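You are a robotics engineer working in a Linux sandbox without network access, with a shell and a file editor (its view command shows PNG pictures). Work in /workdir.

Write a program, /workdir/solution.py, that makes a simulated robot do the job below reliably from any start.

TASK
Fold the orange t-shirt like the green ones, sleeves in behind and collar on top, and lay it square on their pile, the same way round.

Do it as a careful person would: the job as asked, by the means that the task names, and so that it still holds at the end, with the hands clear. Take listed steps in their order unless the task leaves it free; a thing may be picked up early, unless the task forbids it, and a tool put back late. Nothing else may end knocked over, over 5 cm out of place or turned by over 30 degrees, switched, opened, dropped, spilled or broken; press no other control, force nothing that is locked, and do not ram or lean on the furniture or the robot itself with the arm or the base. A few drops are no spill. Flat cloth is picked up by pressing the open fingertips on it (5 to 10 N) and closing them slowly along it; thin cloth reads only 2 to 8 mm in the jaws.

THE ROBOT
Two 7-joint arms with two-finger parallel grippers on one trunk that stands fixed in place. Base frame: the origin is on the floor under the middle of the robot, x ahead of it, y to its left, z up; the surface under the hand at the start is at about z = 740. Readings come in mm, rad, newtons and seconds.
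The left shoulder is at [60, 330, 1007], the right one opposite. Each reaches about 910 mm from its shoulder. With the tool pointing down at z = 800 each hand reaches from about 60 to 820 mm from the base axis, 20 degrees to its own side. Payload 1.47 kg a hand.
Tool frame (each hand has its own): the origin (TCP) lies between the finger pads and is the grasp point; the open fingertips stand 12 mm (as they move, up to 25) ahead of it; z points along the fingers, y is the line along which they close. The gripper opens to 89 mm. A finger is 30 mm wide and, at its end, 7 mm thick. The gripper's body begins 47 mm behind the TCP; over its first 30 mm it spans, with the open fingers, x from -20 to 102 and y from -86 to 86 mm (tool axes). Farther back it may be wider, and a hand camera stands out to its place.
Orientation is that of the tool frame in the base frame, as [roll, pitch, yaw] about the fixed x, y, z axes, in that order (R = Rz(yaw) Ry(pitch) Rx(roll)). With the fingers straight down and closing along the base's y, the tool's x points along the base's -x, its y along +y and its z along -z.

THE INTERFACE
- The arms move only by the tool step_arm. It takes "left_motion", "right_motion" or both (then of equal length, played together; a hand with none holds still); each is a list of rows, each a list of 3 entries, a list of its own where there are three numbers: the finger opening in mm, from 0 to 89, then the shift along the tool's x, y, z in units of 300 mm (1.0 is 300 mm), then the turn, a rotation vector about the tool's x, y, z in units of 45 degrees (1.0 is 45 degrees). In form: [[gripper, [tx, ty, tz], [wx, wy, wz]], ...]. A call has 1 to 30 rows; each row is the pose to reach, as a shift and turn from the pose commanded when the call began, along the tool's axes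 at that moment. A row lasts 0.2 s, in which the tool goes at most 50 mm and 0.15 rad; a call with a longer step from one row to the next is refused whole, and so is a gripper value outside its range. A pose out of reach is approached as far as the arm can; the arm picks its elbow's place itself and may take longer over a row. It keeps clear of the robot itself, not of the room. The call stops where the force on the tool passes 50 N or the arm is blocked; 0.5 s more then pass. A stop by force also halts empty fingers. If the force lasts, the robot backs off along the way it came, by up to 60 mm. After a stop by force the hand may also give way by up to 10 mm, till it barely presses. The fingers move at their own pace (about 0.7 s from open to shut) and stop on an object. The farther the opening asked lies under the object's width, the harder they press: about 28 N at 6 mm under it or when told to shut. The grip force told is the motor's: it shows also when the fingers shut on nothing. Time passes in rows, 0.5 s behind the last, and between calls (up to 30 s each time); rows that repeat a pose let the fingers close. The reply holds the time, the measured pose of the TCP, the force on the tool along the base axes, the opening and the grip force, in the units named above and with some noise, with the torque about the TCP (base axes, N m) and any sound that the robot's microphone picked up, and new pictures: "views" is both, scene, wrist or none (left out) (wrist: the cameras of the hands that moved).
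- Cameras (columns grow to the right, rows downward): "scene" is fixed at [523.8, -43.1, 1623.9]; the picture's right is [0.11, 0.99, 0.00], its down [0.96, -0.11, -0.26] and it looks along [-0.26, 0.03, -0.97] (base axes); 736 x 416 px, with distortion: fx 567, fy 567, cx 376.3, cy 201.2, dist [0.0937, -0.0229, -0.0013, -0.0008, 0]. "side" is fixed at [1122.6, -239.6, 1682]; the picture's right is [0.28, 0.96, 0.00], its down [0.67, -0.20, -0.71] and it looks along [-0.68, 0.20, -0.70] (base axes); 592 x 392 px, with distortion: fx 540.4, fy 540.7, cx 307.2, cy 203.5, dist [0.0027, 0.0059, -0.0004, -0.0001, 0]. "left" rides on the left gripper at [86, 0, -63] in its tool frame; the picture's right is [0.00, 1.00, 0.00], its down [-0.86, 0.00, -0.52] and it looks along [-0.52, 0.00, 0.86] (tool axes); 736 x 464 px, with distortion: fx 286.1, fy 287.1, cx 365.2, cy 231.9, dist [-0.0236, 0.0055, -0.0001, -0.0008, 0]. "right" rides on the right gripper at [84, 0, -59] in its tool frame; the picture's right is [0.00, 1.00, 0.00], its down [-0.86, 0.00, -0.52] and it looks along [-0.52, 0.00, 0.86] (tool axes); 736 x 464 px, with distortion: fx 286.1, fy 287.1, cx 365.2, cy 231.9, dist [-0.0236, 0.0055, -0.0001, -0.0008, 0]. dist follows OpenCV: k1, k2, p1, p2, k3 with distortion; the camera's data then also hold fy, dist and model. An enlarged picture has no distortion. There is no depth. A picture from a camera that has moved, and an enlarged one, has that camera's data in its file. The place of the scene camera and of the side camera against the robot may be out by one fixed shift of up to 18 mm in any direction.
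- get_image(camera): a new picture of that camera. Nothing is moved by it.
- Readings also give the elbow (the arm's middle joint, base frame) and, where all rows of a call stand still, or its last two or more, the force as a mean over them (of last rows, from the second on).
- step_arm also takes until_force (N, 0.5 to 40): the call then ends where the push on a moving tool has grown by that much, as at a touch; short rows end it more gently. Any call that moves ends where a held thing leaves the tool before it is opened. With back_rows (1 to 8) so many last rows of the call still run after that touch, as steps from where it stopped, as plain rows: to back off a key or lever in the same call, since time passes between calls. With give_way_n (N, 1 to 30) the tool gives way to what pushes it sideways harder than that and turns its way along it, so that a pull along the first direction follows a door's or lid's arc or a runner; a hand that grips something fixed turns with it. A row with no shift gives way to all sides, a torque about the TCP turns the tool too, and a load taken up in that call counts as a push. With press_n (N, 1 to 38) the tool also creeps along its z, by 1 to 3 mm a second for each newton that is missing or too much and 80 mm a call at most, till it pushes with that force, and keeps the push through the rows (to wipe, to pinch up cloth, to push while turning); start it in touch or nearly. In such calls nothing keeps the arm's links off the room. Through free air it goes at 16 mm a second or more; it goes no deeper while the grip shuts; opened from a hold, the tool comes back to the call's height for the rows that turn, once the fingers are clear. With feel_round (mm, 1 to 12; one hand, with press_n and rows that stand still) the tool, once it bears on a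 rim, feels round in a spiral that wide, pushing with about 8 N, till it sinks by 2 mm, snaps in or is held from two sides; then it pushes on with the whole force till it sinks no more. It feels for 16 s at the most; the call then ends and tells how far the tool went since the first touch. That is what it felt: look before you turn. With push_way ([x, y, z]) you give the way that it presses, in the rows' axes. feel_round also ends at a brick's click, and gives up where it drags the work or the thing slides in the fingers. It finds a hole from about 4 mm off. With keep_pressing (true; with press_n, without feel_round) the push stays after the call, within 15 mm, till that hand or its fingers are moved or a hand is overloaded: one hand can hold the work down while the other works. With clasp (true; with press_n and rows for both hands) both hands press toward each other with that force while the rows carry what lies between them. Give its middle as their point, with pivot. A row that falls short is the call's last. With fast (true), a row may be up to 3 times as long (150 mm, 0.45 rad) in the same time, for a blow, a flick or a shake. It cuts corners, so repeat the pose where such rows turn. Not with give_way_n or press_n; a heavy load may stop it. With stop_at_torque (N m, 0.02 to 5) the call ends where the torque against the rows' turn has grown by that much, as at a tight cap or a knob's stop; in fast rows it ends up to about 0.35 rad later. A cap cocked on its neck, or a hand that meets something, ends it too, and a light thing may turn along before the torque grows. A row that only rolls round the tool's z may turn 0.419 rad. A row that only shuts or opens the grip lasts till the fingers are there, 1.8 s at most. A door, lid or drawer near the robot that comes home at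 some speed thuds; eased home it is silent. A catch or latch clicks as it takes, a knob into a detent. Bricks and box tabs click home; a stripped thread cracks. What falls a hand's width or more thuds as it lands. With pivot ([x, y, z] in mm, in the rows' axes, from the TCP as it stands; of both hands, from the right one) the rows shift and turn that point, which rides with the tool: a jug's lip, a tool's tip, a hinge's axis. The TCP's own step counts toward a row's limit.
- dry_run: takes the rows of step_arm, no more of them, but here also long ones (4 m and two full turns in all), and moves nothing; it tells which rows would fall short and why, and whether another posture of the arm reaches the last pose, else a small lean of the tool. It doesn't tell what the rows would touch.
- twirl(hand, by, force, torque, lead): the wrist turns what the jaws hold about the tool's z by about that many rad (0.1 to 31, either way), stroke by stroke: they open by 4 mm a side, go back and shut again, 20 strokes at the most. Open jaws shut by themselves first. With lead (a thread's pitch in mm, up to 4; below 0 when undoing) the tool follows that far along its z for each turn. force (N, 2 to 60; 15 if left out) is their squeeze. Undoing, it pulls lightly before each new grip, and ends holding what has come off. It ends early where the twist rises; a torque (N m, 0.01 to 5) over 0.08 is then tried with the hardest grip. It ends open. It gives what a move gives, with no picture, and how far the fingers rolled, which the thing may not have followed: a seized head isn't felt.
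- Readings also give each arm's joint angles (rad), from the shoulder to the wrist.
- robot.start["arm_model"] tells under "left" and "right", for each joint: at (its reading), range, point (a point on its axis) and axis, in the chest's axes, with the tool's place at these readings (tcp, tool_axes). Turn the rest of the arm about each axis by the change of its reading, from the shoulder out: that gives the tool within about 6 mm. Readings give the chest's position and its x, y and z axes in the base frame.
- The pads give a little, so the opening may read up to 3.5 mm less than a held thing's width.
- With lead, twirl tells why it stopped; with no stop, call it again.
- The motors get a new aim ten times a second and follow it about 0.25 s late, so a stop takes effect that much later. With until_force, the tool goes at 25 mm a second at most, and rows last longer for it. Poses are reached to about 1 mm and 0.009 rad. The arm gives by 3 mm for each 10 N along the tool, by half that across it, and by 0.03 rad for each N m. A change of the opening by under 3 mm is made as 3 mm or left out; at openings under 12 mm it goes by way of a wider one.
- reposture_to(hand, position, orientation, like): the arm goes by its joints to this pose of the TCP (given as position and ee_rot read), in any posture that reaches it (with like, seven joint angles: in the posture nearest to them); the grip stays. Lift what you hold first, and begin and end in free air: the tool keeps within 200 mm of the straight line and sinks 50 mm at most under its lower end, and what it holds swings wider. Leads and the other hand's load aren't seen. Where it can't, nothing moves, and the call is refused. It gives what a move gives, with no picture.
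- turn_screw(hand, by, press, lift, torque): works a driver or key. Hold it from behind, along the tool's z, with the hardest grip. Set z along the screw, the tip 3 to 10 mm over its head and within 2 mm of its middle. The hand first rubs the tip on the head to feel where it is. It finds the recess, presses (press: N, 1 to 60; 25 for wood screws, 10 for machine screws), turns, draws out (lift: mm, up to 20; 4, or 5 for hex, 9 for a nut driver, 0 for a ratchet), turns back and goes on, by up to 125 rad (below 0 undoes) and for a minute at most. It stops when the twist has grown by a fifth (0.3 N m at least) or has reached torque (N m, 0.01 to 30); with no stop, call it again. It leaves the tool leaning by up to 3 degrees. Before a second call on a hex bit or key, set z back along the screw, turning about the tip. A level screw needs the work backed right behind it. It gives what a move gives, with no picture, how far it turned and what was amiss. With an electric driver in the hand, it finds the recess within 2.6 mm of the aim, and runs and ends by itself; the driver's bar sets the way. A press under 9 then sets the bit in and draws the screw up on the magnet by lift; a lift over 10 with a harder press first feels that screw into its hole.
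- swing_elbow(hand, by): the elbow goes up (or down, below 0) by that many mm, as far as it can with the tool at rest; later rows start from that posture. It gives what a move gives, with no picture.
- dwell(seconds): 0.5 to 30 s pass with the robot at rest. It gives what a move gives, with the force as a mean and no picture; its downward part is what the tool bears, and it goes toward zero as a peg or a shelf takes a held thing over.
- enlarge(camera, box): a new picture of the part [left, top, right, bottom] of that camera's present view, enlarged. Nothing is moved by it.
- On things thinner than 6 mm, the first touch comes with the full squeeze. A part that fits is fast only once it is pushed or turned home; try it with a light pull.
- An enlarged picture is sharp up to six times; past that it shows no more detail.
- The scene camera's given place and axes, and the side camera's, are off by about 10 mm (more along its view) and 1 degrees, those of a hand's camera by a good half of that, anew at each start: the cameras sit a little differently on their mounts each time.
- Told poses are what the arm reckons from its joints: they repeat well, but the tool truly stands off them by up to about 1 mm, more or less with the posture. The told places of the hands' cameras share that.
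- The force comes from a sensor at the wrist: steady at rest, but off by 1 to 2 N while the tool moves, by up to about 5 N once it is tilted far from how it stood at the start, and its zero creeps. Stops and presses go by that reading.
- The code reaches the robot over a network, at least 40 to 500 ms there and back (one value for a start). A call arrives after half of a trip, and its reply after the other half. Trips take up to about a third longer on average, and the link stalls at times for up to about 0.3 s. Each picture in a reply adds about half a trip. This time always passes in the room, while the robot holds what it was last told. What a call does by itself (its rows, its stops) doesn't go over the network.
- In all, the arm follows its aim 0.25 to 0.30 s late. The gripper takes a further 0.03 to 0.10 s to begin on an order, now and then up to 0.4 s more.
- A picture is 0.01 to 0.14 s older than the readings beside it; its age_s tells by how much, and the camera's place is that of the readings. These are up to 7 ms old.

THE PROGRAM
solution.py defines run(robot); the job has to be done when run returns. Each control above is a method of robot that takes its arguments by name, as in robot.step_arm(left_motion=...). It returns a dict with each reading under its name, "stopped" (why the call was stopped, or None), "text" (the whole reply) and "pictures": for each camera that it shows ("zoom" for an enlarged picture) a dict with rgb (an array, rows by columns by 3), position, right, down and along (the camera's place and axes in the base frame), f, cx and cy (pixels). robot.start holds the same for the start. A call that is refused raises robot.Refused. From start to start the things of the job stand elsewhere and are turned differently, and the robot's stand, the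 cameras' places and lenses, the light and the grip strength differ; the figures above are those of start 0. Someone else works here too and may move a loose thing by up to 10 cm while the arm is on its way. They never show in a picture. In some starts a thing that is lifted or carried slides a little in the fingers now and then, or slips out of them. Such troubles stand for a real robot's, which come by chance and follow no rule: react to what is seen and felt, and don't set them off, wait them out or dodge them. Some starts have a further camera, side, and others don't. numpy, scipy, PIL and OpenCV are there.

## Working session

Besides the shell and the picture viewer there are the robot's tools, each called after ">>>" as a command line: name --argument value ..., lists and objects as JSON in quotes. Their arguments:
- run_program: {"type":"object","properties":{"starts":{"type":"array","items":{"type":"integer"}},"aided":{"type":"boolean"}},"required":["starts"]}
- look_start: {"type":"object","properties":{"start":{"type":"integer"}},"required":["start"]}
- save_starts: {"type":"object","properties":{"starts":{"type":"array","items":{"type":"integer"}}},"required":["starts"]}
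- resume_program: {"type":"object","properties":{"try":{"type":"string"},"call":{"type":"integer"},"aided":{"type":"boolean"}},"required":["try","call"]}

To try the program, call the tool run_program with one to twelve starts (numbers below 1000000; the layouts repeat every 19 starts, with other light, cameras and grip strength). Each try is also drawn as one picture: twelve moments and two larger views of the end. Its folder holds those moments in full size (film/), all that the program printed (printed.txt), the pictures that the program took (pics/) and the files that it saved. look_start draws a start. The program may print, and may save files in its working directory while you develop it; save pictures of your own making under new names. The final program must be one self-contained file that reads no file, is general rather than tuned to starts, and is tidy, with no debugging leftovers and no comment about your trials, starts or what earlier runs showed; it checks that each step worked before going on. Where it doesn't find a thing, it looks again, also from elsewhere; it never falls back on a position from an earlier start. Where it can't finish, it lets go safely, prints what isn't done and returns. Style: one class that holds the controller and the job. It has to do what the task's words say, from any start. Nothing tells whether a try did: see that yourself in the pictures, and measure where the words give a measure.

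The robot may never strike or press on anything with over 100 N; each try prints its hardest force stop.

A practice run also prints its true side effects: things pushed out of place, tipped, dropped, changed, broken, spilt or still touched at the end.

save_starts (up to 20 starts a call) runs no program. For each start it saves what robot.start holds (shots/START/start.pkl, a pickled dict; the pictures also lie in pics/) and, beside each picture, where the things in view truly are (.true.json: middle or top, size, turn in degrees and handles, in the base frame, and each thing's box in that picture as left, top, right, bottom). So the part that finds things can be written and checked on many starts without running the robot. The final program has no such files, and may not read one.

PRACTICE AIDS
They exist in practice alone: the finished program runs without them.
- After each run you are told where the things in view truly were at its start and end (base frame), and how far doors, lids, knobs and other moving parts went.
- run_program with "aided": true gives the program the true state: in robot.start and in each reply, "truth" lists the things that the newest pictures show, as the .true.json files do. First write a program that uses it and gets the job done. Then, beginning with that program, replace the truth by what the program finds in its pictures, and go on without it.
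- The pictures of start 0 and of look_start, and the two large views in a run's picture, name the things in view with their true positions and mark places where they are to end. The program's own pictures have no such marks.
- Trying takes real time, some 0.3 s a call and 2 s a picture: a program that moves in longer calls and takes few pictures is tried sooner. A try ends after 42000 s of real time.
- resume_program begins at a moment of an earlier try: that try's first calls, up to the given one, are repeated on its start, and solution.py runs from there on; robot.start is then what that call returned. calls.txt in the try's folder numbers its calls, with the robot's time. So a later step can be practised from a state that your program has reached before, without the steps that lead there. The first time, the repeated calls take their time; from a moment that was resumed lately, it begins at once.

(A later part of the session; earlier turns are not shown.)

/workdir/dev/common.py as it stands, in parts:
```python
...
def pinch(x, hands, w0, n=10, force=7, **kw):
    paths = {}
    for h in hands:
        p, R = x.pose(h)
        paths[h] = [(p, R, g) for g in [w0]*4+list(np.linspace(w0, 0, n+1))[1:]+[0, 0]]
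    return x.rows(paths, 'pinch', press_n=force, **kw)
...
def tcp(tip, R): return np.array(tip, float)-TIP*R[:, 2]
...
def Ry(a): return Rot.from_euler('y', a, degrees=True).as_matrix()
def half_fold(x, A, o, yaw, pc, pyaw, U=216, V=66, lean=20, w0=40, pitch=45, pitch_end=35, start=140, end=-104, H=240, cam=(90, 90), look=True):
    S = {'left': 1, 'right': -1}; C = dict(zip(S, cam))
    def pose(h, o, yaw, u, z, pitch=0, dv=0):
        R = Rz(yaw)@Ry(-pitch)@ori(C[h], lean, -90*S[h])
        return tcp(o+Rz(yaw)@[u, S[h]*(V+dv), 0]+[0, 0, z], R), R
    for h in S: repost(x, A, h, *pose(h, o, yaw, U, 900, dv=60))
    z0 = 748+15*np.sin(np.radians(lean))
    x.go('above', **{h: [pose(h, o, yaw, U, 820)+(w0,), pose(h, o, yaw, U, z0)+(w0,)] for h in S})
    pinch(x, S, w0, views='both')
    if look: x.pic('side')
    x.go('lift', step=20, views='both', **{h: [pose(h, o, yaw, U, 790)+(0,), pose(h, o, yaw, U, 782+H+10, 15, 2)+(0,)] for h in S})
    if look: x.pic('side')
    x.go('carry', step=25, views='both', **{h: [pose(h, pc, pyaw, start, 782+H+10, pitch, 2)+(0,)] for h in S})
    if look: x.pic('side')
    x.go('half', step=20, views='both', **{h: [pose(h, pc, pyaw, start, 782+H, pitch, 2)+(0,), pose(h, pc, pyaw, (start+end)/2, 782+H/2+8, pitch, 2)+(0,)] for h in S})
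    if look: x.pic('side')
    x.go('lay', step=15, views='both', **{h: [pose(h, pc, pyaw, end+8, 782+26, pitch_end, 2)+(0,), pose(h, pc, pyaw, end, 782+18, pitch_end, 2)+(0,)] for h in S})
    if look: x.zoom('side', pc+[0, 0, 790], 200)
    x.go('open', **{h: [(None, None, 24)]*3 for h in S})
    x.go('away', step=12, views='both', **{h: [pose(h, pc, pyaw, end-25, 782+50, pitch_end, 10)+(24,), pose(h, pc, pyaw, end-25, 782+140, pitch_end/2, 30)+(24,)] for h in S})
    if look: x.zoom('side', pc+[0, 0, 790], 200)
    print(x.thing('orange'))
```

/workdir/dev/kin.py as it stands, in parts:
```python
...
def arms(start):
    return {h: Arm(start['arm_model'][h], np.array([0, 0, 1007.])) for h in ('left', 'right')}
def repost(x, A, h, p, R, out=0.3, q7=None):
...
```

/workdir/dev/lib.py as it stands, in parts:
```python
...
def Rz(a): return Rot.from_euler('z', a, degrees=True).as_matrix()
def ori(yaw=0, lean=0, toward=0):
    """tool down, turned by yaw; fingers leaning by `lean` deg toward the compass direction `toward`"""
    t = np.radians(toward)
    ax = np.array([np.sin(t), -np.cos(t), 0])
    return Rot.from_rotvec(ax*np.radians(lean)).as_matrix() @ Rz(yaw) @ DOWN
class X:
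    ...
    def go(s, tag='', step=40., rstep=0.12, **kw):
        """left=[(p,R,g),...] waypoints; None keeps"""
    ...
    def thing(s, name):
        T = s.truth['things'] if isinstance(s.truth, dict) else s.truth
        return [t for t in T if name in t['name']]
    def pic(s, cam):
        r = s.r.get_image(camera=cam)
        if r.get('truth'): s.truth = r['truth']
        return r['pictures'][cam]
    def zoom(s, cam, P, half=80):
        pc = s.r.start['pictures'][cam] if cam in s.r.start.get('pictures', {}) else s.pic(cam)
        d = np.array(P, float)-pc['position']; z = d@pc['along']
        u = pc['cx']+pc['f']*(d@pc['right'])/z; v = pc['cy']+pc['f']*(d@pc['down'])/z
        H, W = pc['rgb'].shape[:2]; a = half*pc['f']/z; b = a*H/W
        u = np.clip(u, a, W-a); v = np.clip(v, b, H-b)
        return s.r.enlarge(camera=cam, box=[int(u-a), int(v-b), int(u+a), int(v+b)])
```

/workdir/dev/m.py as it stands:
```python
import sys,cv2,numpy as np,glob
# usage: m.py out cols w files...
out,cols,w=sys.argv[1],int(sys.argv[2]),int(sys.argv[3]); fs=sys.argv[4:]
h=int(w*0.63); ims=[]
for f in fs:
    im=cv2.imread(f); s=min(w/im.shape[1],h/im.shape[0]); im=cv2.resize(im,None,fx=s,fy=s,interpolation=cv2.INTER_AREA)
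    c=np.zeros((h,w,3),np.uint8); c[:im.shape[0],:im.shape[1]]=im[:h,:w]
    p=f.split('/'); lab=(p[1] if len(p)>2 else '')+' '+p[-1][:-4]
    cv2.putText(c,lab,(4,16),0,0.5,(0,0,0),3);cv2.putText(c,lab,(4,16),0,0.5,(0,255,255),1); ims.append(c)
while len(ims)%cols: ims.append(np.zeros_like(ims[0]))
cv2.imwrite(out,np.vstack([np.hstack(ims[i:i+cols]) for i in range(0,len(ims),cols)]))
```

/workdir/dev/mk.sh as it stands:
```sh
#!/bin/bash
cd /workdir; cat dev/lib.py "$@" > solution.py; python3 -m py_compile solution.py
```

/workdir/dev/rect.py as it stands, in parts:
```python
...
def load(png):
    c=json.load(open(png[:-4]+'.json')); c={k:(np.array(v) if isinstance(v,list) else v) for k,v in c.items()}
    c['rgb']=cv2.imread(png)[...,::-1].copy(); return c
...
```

View /workdir/viz/a.png

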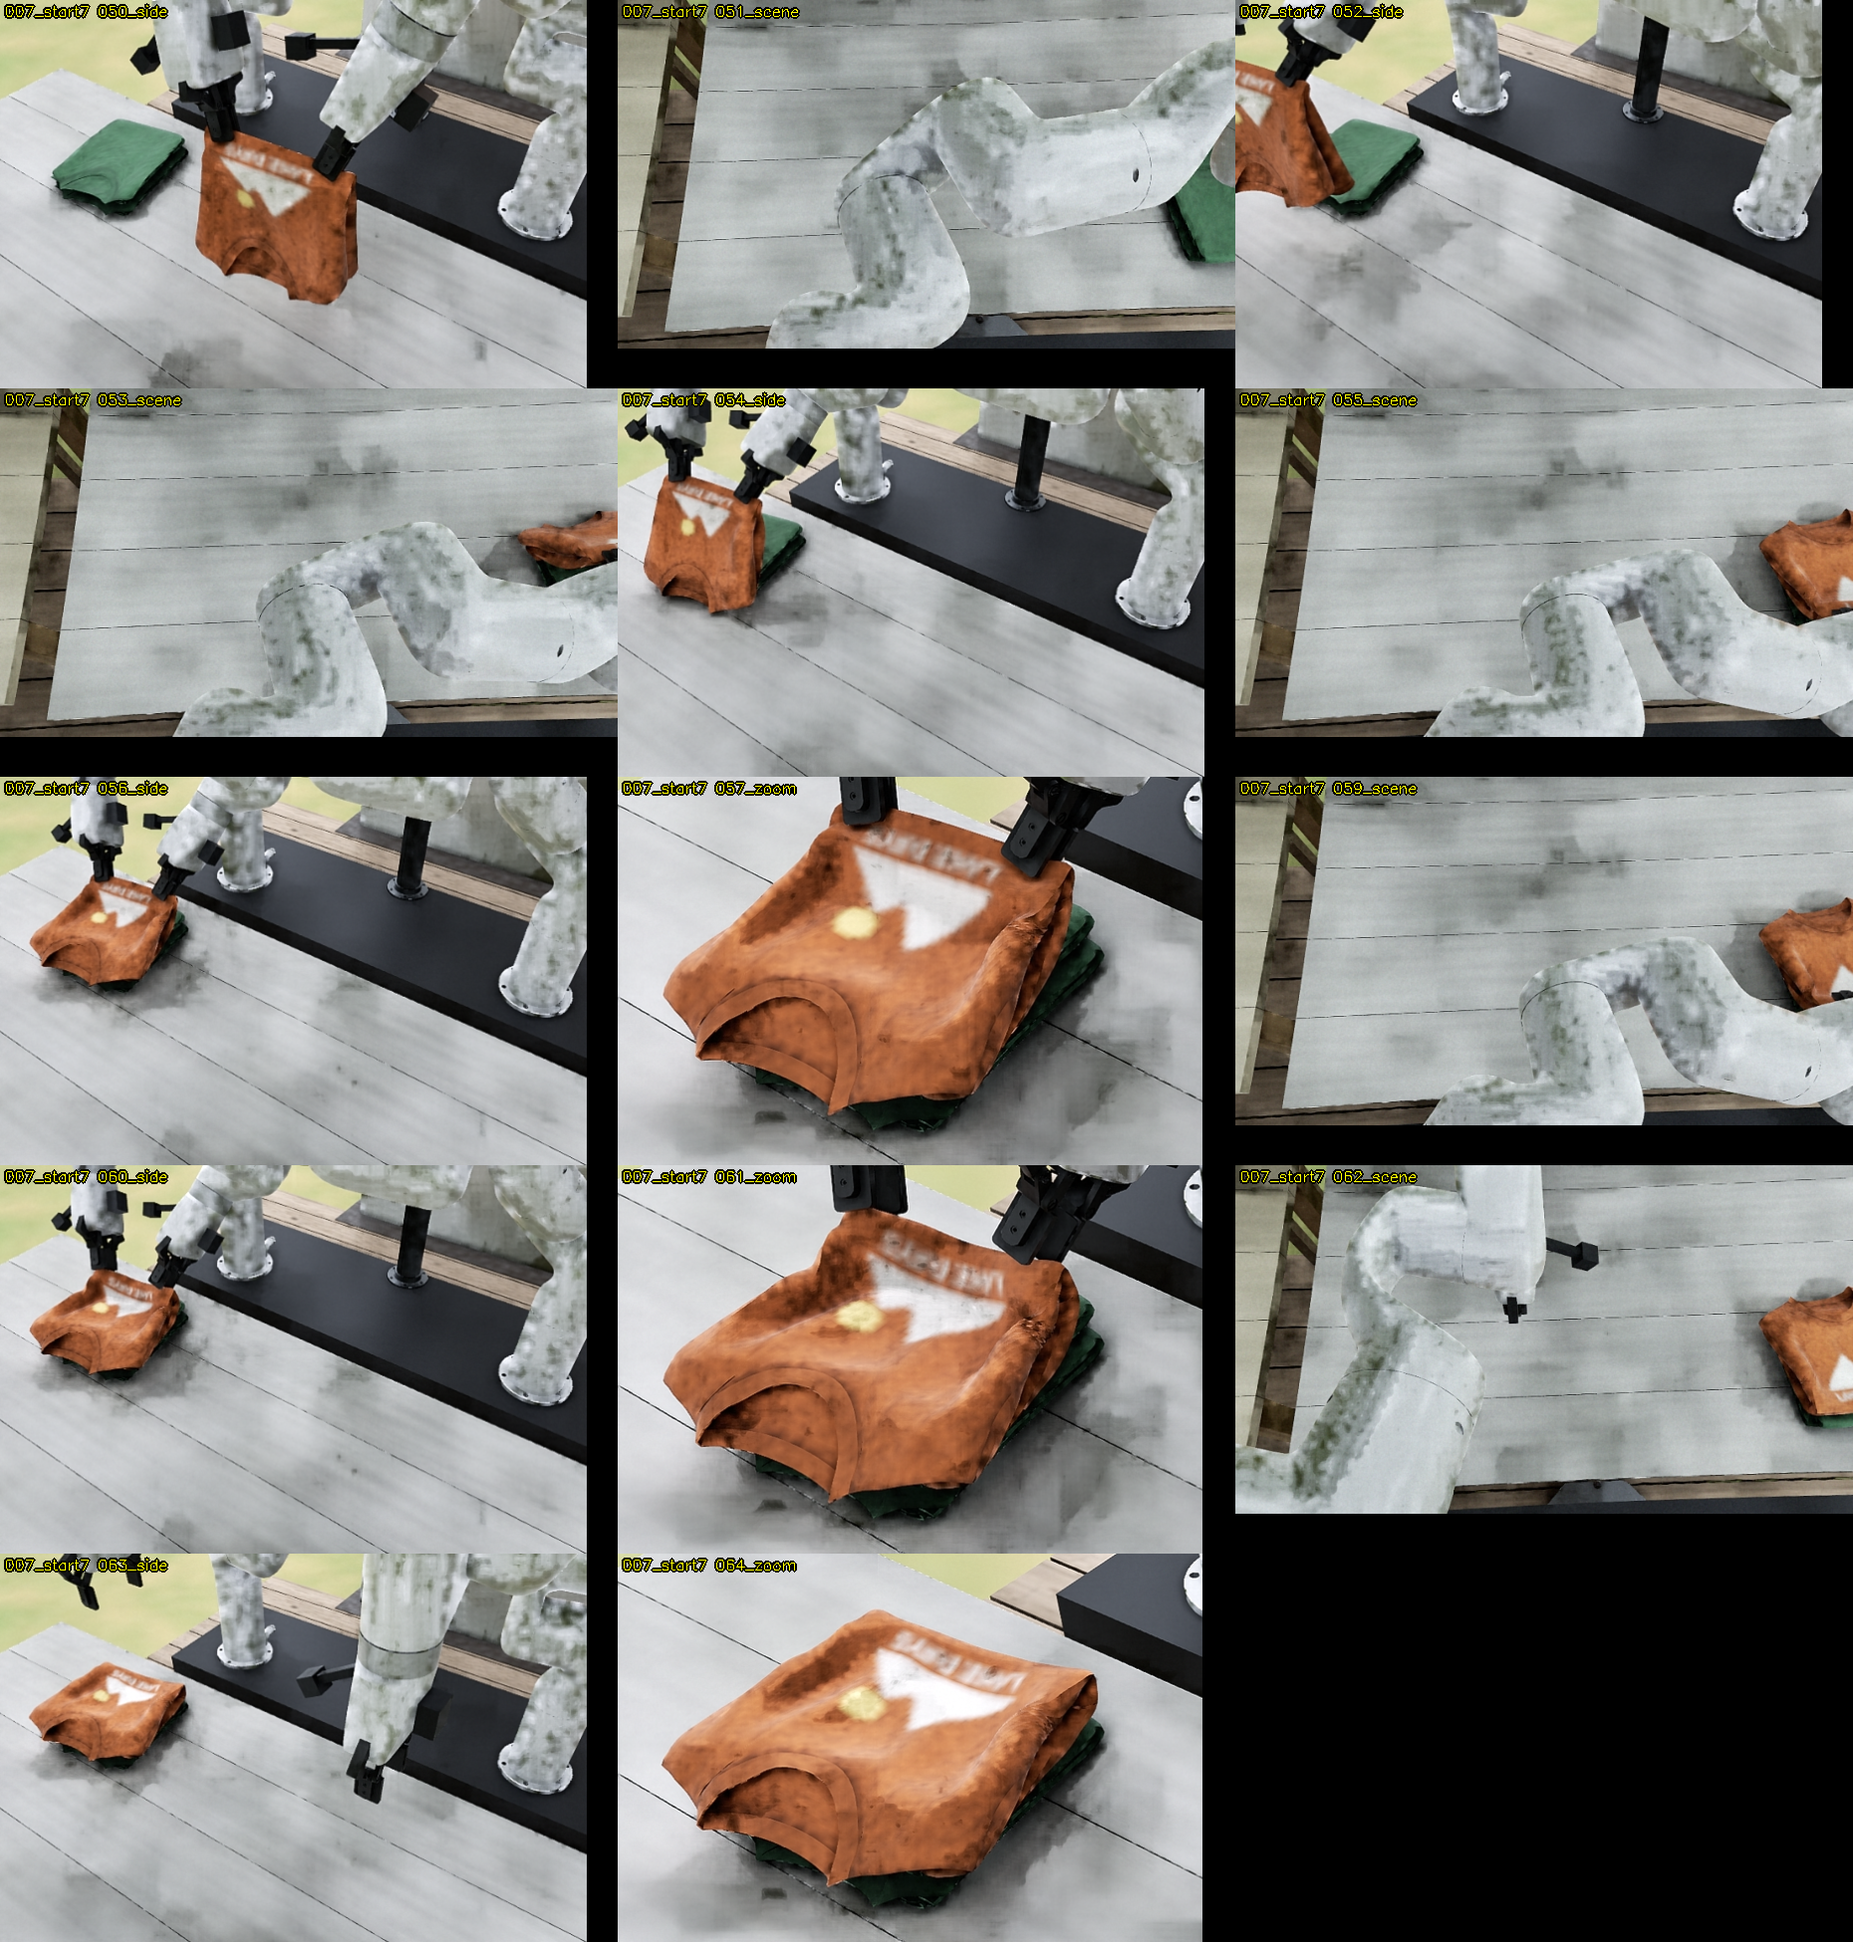

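```bash
cd /workdir; P=runs/007_start7/pics; ls $P/*.png | xargs -n1 basename | tr '\n' ' '; python3 dev/m.py viz/a.png 3 620 $(ls $P/04[7-9]_left.png $P/04[7-9]_right.png $P/05[0-3]_left.png $P/05[0-3]_right.png $P/062_right.png $P/048_side.png)
```

```text
042_left.png 042_right.png 042_scene.png 047_left.png 047_right.png 047_scene.png 048_side.png 049_left.png 049_right.png 049_scene.png 050_side.png 051_left.png 051_right.png 051_scene.png 052_side.png 053_left.png 053_right.png 053_scene.png 054_side.png 055_left.png 055_right.png 055_scene.png 056_side.png 057_zoom.png 059_left.png 059_right.png 059_scene.png 060_side.png 061_zoom.png 062_left.png 062_right.png 062_scene.png 063_side.png 064_zoom.png 
```

View /workdir/viz/a.png

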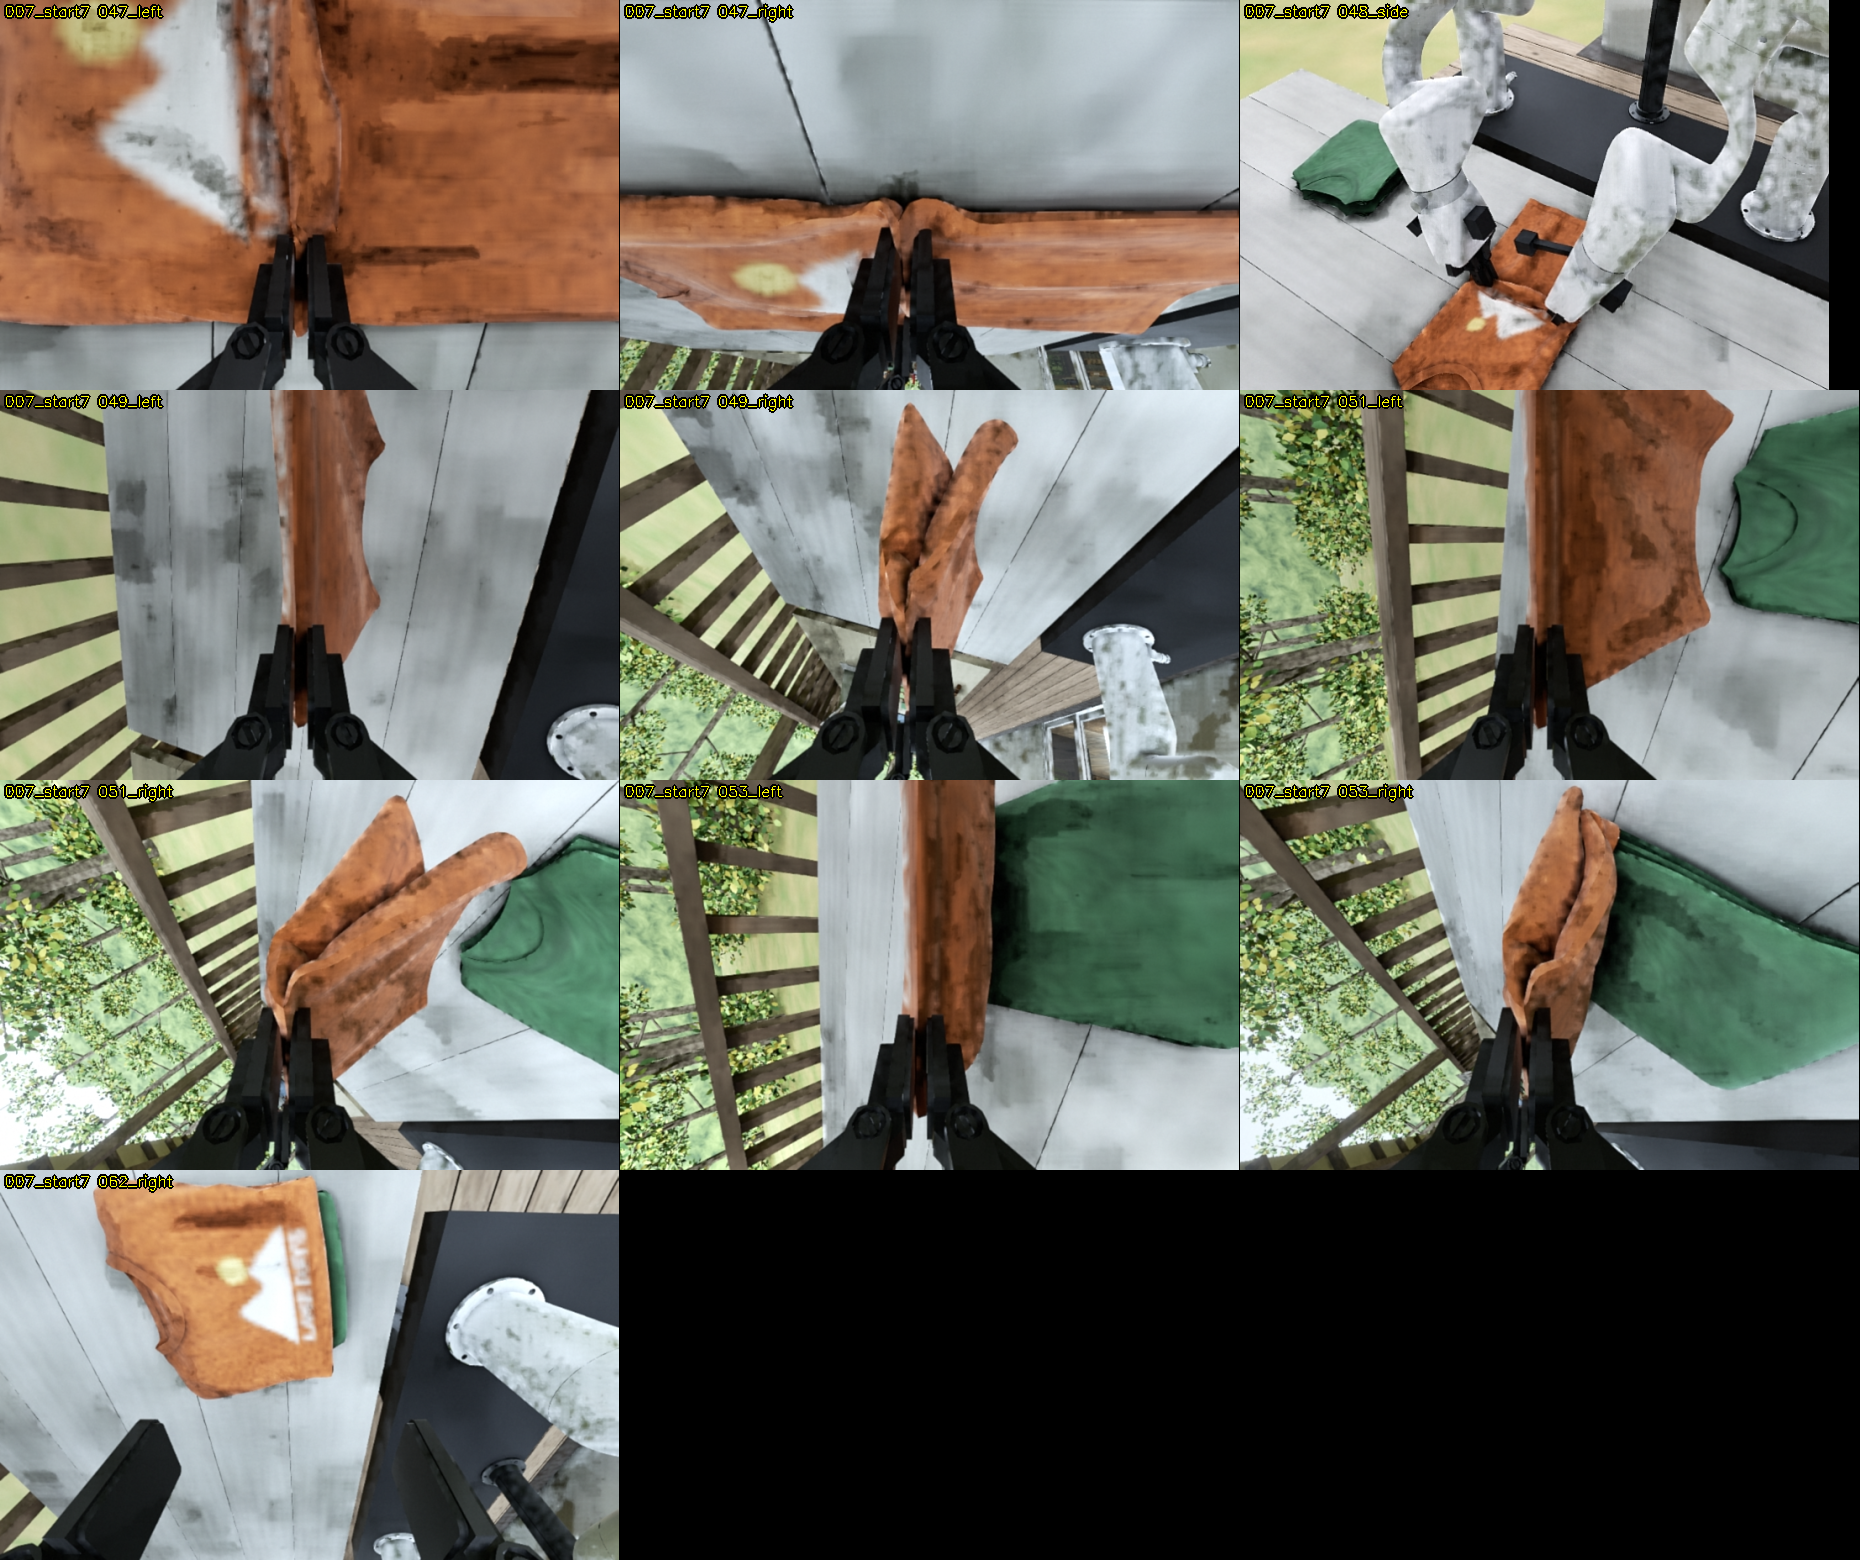

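```bash
cd /workdir; python3 - <<'E'
s=open('dev/common.py').read()
i=s.index('def half_fold')
s=s[:i]+'''def half_fold(x, A, o, yaw, pc, pyaw, U=216, V=(32, 36), lean=(45, 25), w0=40, pitch=40, pitch_end=10, start=110, end=-104, H=240, cam=(90, 90), look=True, twist=0):
    S = {'left': 1, 'right': -1}; C = dict(zip(S, cam)); V = dict(zip(S, V)); lean = dict(zip(S, lean))
    def pose(h, o, yaw, u, z, pitch=0, dv=0, tw=0):
        R = Rz(yaw)@Ry(-pitch)@ori(C[h], lean[h]+tw, -90*S[h])
        return tcp(o+Rz(yaw)@[u, S[h]*(V[h]+dv), 0]+[0, 0, z], R), R
    for h in S: repost(x, A, h, *pose(h, o, yaw, U, 900, dv=60))
    x.go('above', **{h: [pose(h, o, yaw, U, 820)+(w0,), pose(h, o, yaw, U, 746+15*np.sin(np.radians(lean[h])))+(w0,)] for h in S})
    pinch(x, S, w0, views='both')
    if look: x.pic('side')
    x.go('lift', step=20, views='both', **{h: [pose(h, o, yaw, U, 790)+(0,), pose(h, o, yaw, U, 782+H+10, 15, 1, twist)+(0,)] for h in S})
    if look: x.pic('side')
    print(x.thing('orange'))
    x.go('carry', step=30, views='both', **{h: [pose(h, pc, pyaw, start, 782+H+10, pitch, 1, twist)+(0,)] for h in S})
    print(x.thing('orange'))
    x.go('lay', step=20, views='both', **{h: [pose(h, pc, pyaw, start, 782+H, pitch, 1, twist)+(0,), pose(h, pc, pyaw, (start+end)/2-15, 782+H/2+18, pitch, 1, twist)+(0,),
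        pose(h, pc, pyaw, end+4, 782+36, pitch_end, 1)+(0,), pose(h, pc, pyaw, end, 782+24, pitch_end, 1)+(0,)] for h in S})
    if look: x.zoom('side', pc+[0, 0, 790], 200)
    x.go('open', **{h: [(None, None, 30)]*3 for h in S})
    x.go('away', step=15, views='both', **{h: [pose(h, pc, pyaw, end-5, 782+60, pitch_end, 10)+(30,), pose(h, pc, pyaw, end-5, 782+140, pitch_end/2, 30)+(30,)] for h in S})
    if look: x.zoom('side', pc+[0, 0, 790], 200)
    print(x.thing('orange'))
'''
open('dev/common.py','w').write(s)
E
cat > dev/e4.py <<'E'
def run(robot):
    x = X(robot); A = arms(pickle.load(open('/workdir/shots/7/start.pkl', 'rb')))
    o = np.array([245, 38.5, 0]); yaw = np.degrees(np.arctan2(77-38.5, 661-245))
    pc = np.array([387., -375, 0])
    half_fold(x, A, o, yaw, pc, 10)
    x.go('clear', left=([450, 200, 1000], ori(90), 50), right=([400, -330, 1020], ori(90), 89), views='both')
    x.zoom('side', pc+[0, 0, 790], 200)
    print(x.thing('orange'))
E
dev/mk.sh dev/kin.py dev/common.py dev/e4.py
```

```text
(no output)
```

>>> resume_program --try "006_start7" --call 32 --aided true

```text
start 7: the program ran to its end; ended at 96 s after 18 calls; force stops 0; side effects: none; picture: runs/008_start7/film.png
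truly, at the start (base frame, mm): orange t-shirt middle [470.0, 42.0, 742.0], its own corners (two of the hem, then the upper outer ends) [[230.0, 196.0, 742.0], [248.0, -137.0, 742.0], [598.0, -204.0, 743.0], [571.0, 300.0, 743.0]], the middle of its top edge [673.0, 52.0, 742.0], 100% lying open; folded green t-shirt middle [387.0, -375.0, 771.0], turned -80.0 degrees; folded green t-shirt middle [398.0, -363.0, 750.0], turned -83.0 degrees
truly, at the end (base frame, mm): orange t-shirt middle [370.0, -371.0, 791.0], its own corners (two of the hem, then the upper outer ends) [[444.0, -337.0, 783.0], [456.0, -409.0, 796.0], [412.0, -352.0, 791.0], [403.0, -255.0, 759.0]], the middle of its top edge [467.0, -376.0, 787.0], 32% lying open; folded green t-shirt middle [387.0, -375.0, 771.0], turned -80.0 degrees; folded green t-shirt middle [398.0, -363.0, 750.0], turned -83.0 degrees
49.7] F [-0.7, 3.2, -1.1] w 6.8 gf 10.4 q [0.147, -0.431, -0.565, 2.374, 0.663, 0.932, 0.471] elb [-16.9, -370.1, 1292.0]
[{'name': 'orange t-shirt', 'centre': [502.0, -354.0, 929.0], 'corners': [[454.0, -274.0, 842.0], [485.0, -436.0, 829.0], [560.0, -439.0, 848.0], [556.0, -266.0, 846.0]], 'top_z': 1043.0, 'own_corners': [[444.0, -355.0, 814.0], [486.0, -393.0, 828.0], [494.0, -334.0, 889.0], [461.0, -276.0, 827.0]], 'lies_open': 0.13, 'neck': [515.0, -362.0, 834.0]}]
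[lay] t=87.7 real=388 stop=None
     left [274.7, -344.3, 823.8] F [0.8, -2.7, 1.1] w 2.9 gf 27.8 q [1.381, 0.726, -0.169, 1.869, -0.204, -0.258, 0.059] elb [112.9, 102.9, 1192.1]
     right [290.4, -440.3, 829.1] F [-0.2, 2.8, -0.5] w 6.5 gf 9.6 q [-0.187, -0.349, -0.586, 2.801, 0.278, 0.899, 0.438] elb [-4.1, -348.1, 1297.0]
[open] t=89.6 real=416 stop=None
     left [273.7, -343.2, 821.7] F [0.2, 0.1, 0.3] w 29.6 gf 0.1 q [1.382, 0.728, -0.171, 1.869, -0.204, -0.25, 0.058] elb [112.0, 102.0, 1192.0]
     right [290.4, -441.4, 829.6] F [-0.1, -0.3, -0.8] w 29.6 gf 0.1 q [-0.192, -0.354, -0.579, 2.803, 0.269, 0.895, 0.449] elb [-5.1, -347.1, 1297.0]
[away] t=91.9 real=430 stop=None
     left [264.2, -315.5, 939.6] F [0.2, -0.1, -0.2] w 29.6 gf 0.0 q [1.058, 0.396, 0.185, 2.002, -0.232, -0.035, 0.003] elb [130.0, 185.2, 1258.0]
     right [291.6, -469.3, 944.4] F [-0.4, -0.5, -0.8] w 29.6 gf 0.1 q [-0.243, -0.48, -0.508, 2.515, 0.124, 1.337, 0.663] elb [-38.0, -331.8, 1287.9]
[{'name': 'orange t-shirt', 'centre': [370.0, -371.0, 791.0], 'corners': [[281.0, -300.0, 788.0], [289.0, -485.0, 805.0], [487.0, -462.0, 792.0], [419.0, -210.0, 751.0]], 'top_z': 817.0, 'own_corners': [[444.0, -337.0, 783.0], [456.0, -409.0, 796.0], [412.0, -352.0, 791.0], [403.0, -255.0, 759.0]], 'lies_open': 0.32, 'neck': [467.0, -376.0, 787.0]}]
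[clear] t=95.5 real=434 stop=None
     left [452.2, 200.5, 998.5] F [-0.2, 0.3, 0.1] w 49.6 gf 0.0 q [-0.11, -0.229, 0.393, 2.171, 0.096, 1.182, -1.337] elb [42.7, 308.0, 1303.0]
     right [400.1, -329.8, 1018.7] F [0.1, -0.2, -0.3] w 88.7 gf 0.1 q [-0.155, -0.473, 0.131, 2.337, 0.061, 1.276, 1.515] elb [-25.1, -310.0, 1291.9]
[{'name': 'orange t-shirt', 'centre': [370.0, -371.0, 791.0], 'corners': [[281.0, -300.0, 788.0], [289.0, -485.0, 805.0], [487.0, -462.0, 792.0], [419.0, -210.0, 751.0]], 'top_z': 817.0, 'own_corners': [[444.0, -337.0, 783.0], [456.0, -409.0, 796.0], [412.0, -352.0, 791.0], [403.0, -255.0, 759.0]], 'lies_open': 0.32, 'neck': [467.0, -376.0, 787.0]}]
```

```bash
cd /workdir; R=$(ls -d runs/* | tail -1); cat $R/printed.txt | cut -c1-400 | head -28;  P=$R/pics; python3 dev/m.py viz/a.png 3 620 $(ls $P/*zoom.png $P/*side.png $P/*right.png | tail -n +2)
```

```text
like left [-0.05, -0.13, 0.12, 2.48, 1.04, 0.97, -2.11] 0.32818875813538906
[reposture] t=59.7 real=2 stop=None
     left [449.9, 167.6, 917.2] F [0.0, 0.6, 0.2] w 50.0 gf 0.1 q [-0.026, -0.129, 0.093, 2.477, 1.031, 0.969, -2.108] elb [73.9, 326.0, 1304.1]
     right [451.2, -300.0, 999.8] F [0.3, 0.1, -0.7] w 49.6 gf 0.1 q [0.113, -0.279, -0.035, 2.234, -0.007, 1.187, -3.06] elb [29.9, -335.1, 1303.0]
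like right [0.23, 0.05, 0.24, 2.19, 0.55, 0.82, 1.58] 0.13702727817182075
[reposture] t=65.6 real=6 stop=None
     left [450.2, 167.8, 917.9] F [0.3, 0.4, 0.1] w 50.0 gf 0.1 q [-0.024, -0.131, 0.093, 2.477, 1.031, 0.969, -2.108] elb [72.9, 326.0, 1304.1]
     right [470.2, -47.1, 923.0] F [0.0, -0.1, -0.3] w 49.6 gf 0.0 q [0.194, 0.052, 0.274, 2.187, 0.552, 0.815, 1.58] elb [121.9, -303.0, 1297.1]
[above] t=67.2 real=11 stop=None
     left [456.1, 107.4, 773.5] F [0.1, 0.2, 0.3] w 40.1 gf 0.1 q [0.079, 0.314, 0.204, 2.405, 1.447, 0.668, -2.512] elb [198.0, 308.0, 1269.9]
     right [464.3, 11.7, 774.7] F [-0.1, -0.4, -0.1] w 39.5 gf 0.0 q [0.288, 0.445, 0.351, 2.173, 0.628, 0.401, 1.503] elb [219.1, -264.1, 1250.0]
[pinch] t=76.2 real=177 stop=None
     left [457.9, 98.0, 769.8] F [0.2, 0.3, 9.7] w 3.2 gf 27.9 q [0.091, 0.337, 0.216, 2.388, 1.48, 0.651, -2.536] elb [203.9, 306.0, 1267.1]
     right [465.2, 14.7, 772.7] F [0.8, 0.2, 5.7] w 7.2 gf 12.9 q [0.291, 0.456, 0.353, 2.168, 0.632, 0.393, 1.497] elb [221.1, -262.8, 1247.9]
[lift] t=80.1 real=252 stop=None
     left [452.2, 106.7, 1044.6] F [0.0, -2.7, 0.2] w 3.2 gf 27.4 q [0.066, -0.415, 0.185, 2.435, 1.021, 0.885, -1.918] elb [-11.0, 325.1, 1296.1]
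     right [458.6, 11.9, 1049.3] F [-0.7, 2.4, -0.8] w 6.8 gf 11.5 q [0.307, -0.155, 0.305, 2.122, 0.438, 0.777, 1.787] elb [59.1, -314.0, 1304.0]
[{'name': 'orange t-shirt', 'centre': [464.0, 61.0, 923.0], 'corners': [[430.0, -24.0, 827.0], [502.0, -38.0, 837.0], [524.0, 157.0, 842.0], [467.0, 178.0, 843.0]], 'top_z': 1038.0, 'own_corners': [[401.0, 99.0, 806.0], [443.0, 17.0, 823.0], [458.0, 83.0, 881.0], [443.0, 143.0, 824.0]], 'lies_open': 0.13, 'neck': [478.0, 50.0, 823.0]}]
[carry] t=83.7 real=313 stop=None
     left [475.8, -308.3, 1046.8] F [0.5, -3.0, 0.5] w 2.9 gf 27.3 q [1.3, 0.52, -0.389, 1.644, -0.281, 0.021, -0.363] elb [129.0, 154.9, 1236.9]
     right [486.9, -405.6, 1049.7] F [-0.7, 3.2, -1.1] w 6.8 gf 10.4 q [0.147, -0.431, -0.565, 2.374, 0.663, 0.932, 0.471] elb [-16.9, -370.1, 1292.0]
[{'name': 'orange t-shirt', 'centre': [502.0, -354.0, 929.0], 'corners': [[454.0, -274.0, 842.0], [485.0, -436.0, 829.0], [560.0, -439.0, 848.0], [556.0, -266.0, 846.0]], 'top_z': 1043.0, 'own_corners': [[444.0, -355.0, 814.0], [486.0, -393.0, 828.0], [494.0, -334.0, 889.0], [461.0, -276.0, 827.0]], 'lies_open': 0.13, 'neck': [515.0, -362.0, 834.0]}]
[lay] t=87.7 real=388 stop=None
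     left [274.7, -344.3, 823.8] F [0.8, -2.7, 1.1] w 2.9 gf 27.8 q [1.381, 0.726, -0.169, 1.869, -0.204, -0.258, 0.059] elb [112.9, 102.9, 1192.1]
     right [290.4, -440.3, 829.1] F [-0.2, 2.8, -0.5] w 6.5 gf 9.6 q [-0.187, -0.349, -0.586, 2.801, 0.278, 0.899, 0.438] elb [-4.1, -348.1, 1297.0]
[open] t=89.6 real=416 stop=None
     left [273.7, -343.2, 821.7] F [0.2, 0.1, 0.3] w 29.6 gf 0.1 q [1.382, 0.728, -0.171, 1.869, -0.204, -0.25, 0.058] elb [112.0, 102.0, 1192.0]
     right [290.4, -441.4, 829.6] F [-0.1, -0.3, -0.8] w 29.6 gf 0.1 q [-0.192, -0.354, -0.579, 2.803, 0.269, 0.895, 0.449] elb [-5.1, -347.1, 1297.0]
```

View /workdir/viz/a.png

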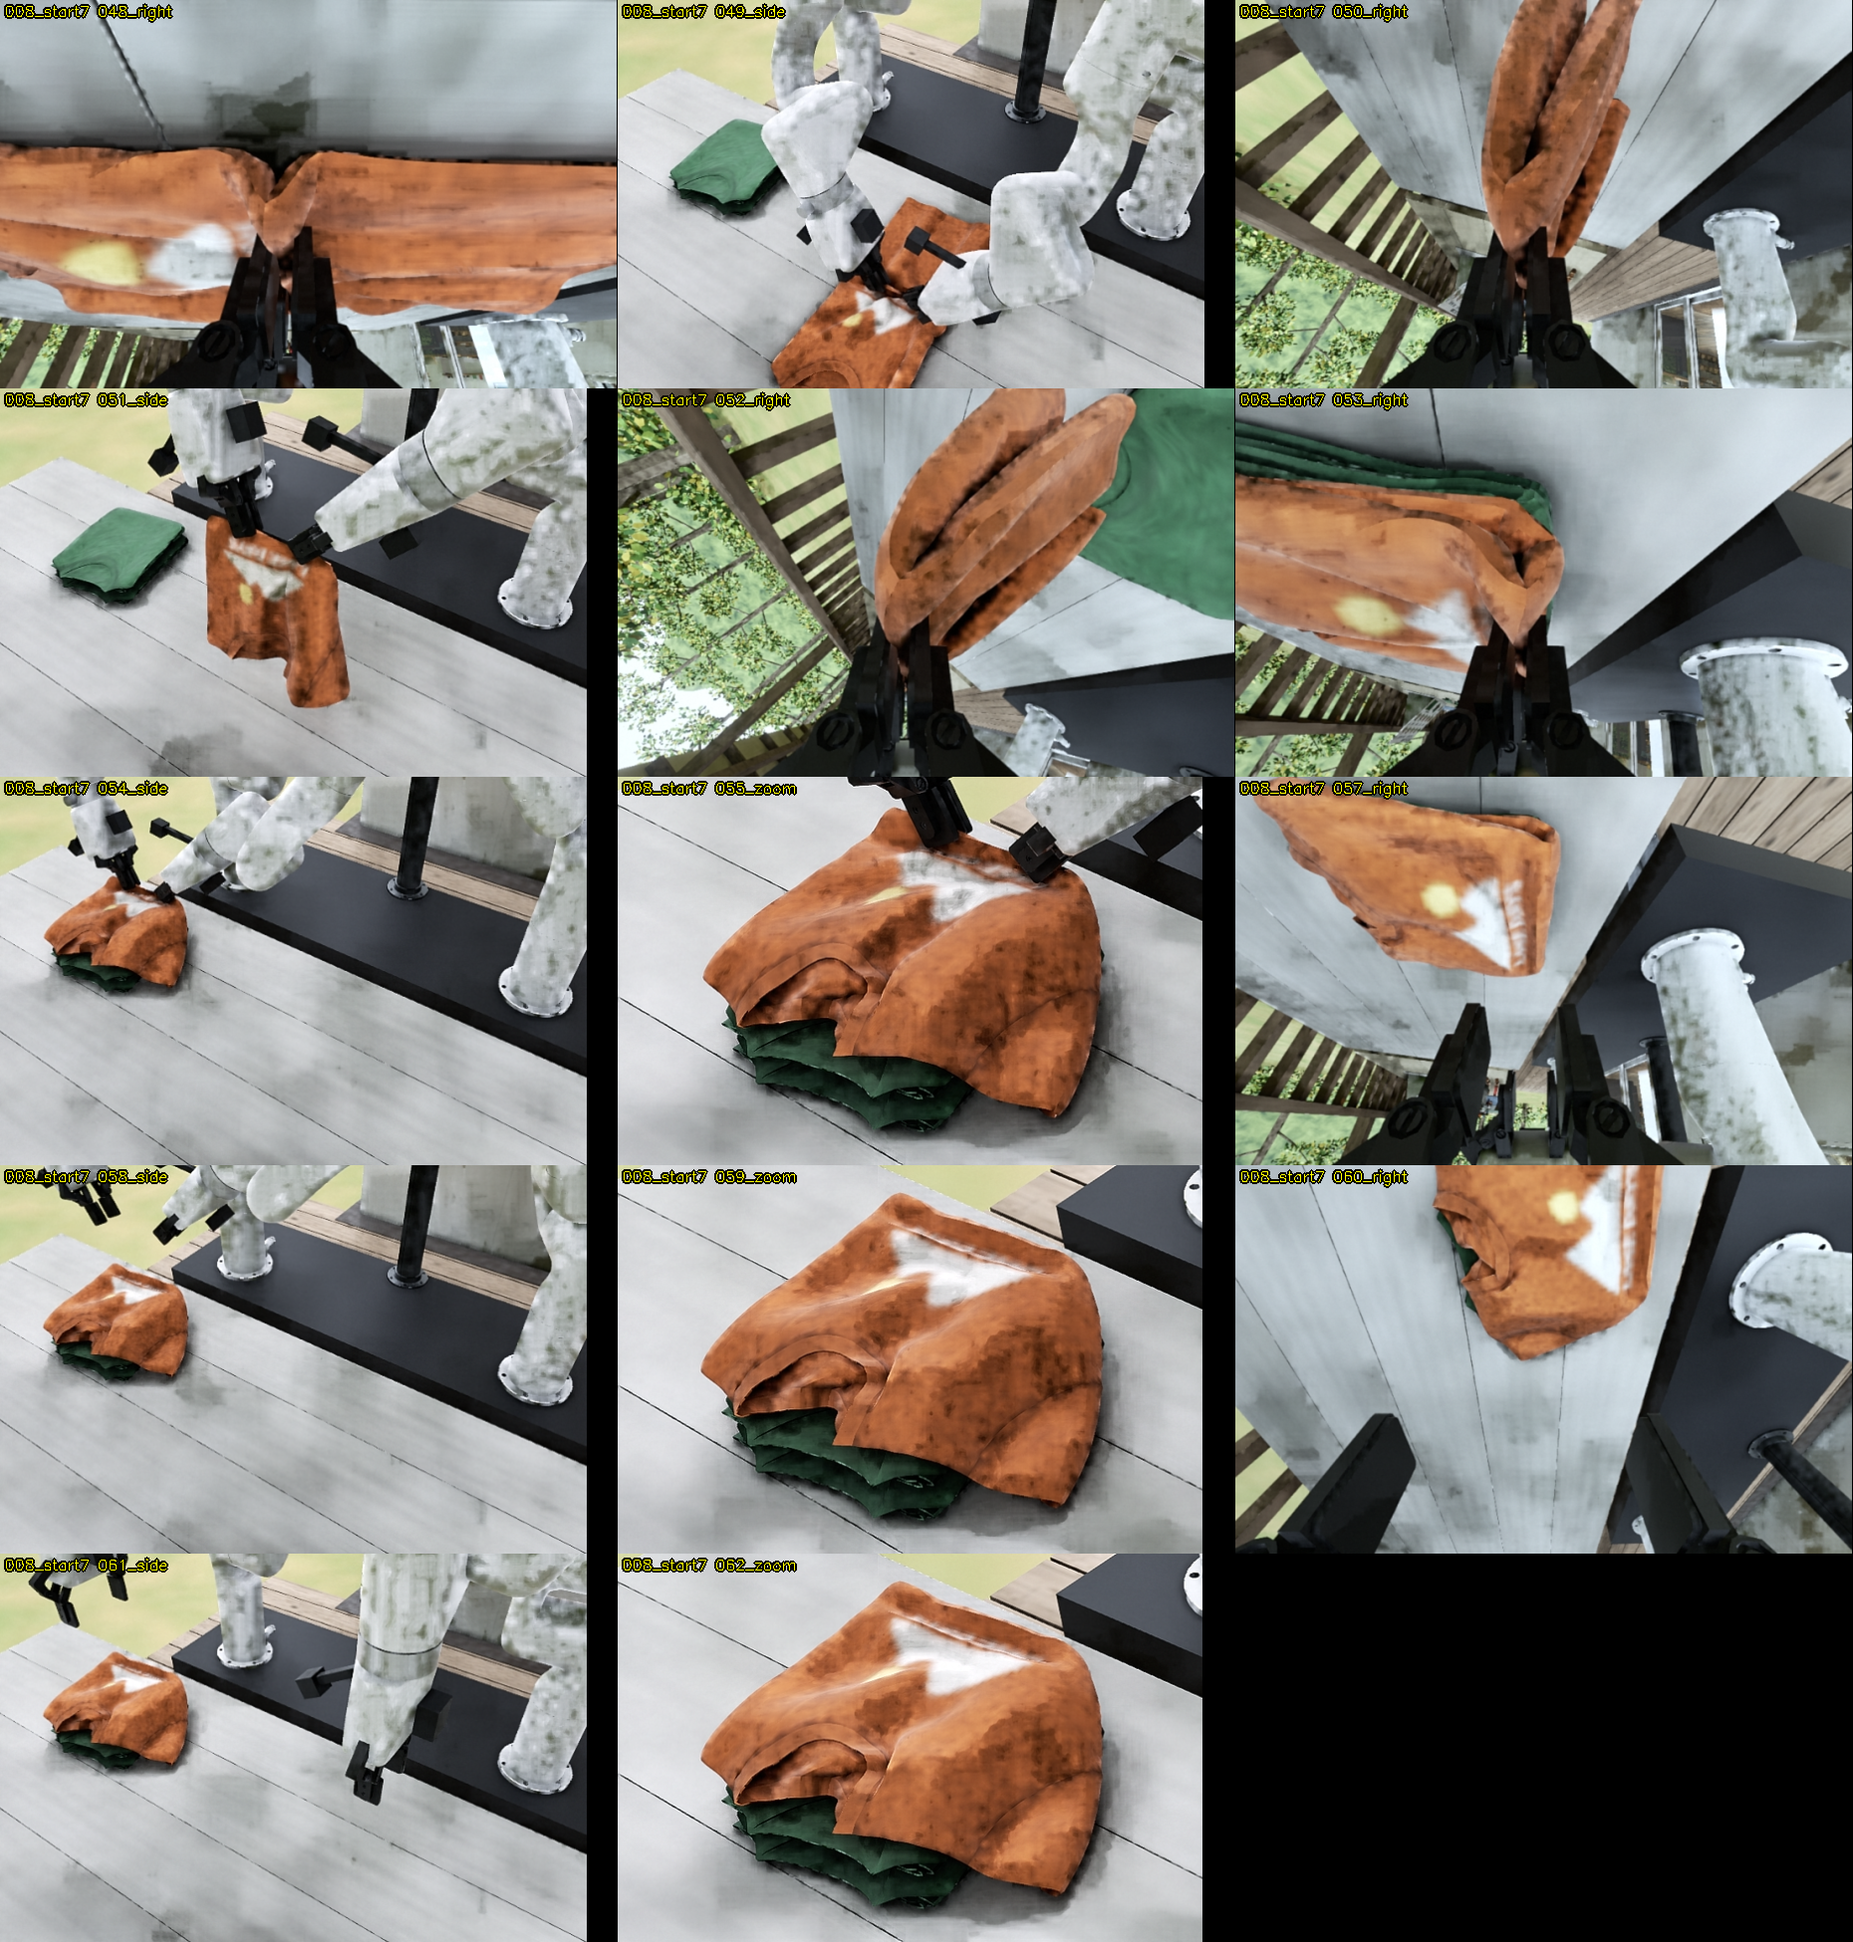

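```bash
cd /workdir; cat > dev/e4.py <<'E'
def nextvar():
    L = open('/workdir/dev/queue.txt').read().strip().split('\n')
    for i, l in enumerate(L):
        try: os.mkdir(f'/tmp/q_{os.path.getmtime("/workdir/dev/queue.txt")}_{i}')
        except FileExistsError: continue
        print('VARIANT', l); return eval('dict('+l+')')
def report(x, pc, pyaw):
    t = x.thing('orange')[0]
    f = lambda p: np.round(Rz(-pyaw)@(np.array(p)-pc)).astype(int).tolist()
    print('RESULT corners', [f(p) for p in t['corners']], 'own', [f(p) for p in t['own_corners']], 'neck', f(t['neck']), 'top', t['top_z'], 'open', t['lies_open'])
def run(robot):
    x = X(robot); A = arms(pickle.load(open('/workdir/shots/7/start.pkl', 'rb')))
    o = np.array([245, 38.5, 0]); yaw = np.degrees(np.arctan2(77-38.5, 661-245))
    pc = np.array([387., -375, 0])
    half_fold(x, A, o, yaw, pc, 10, **nextvar())
    x.go('clear', left=([450, 200, 1000], ori(90), 50), right=([400, -300, 1020], ori(90, 10, 90), 89), views='both')
    x.zoom('side', pc+[0, 0, 790], 200)
    report(x, pc, 10)
E
cat > dev/queue.txt <<'E'
V=(52,52), lean=(25,25), w0=50, pitch_end=20, start=125, end=-98
V=(60,60), lean=(15,18), w0=44, pitch_end=20, start=125, end=-98
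E
dev/mk.sh dev/kin.py dev/common.py dev/e4.py
```

```text
(no output)
```

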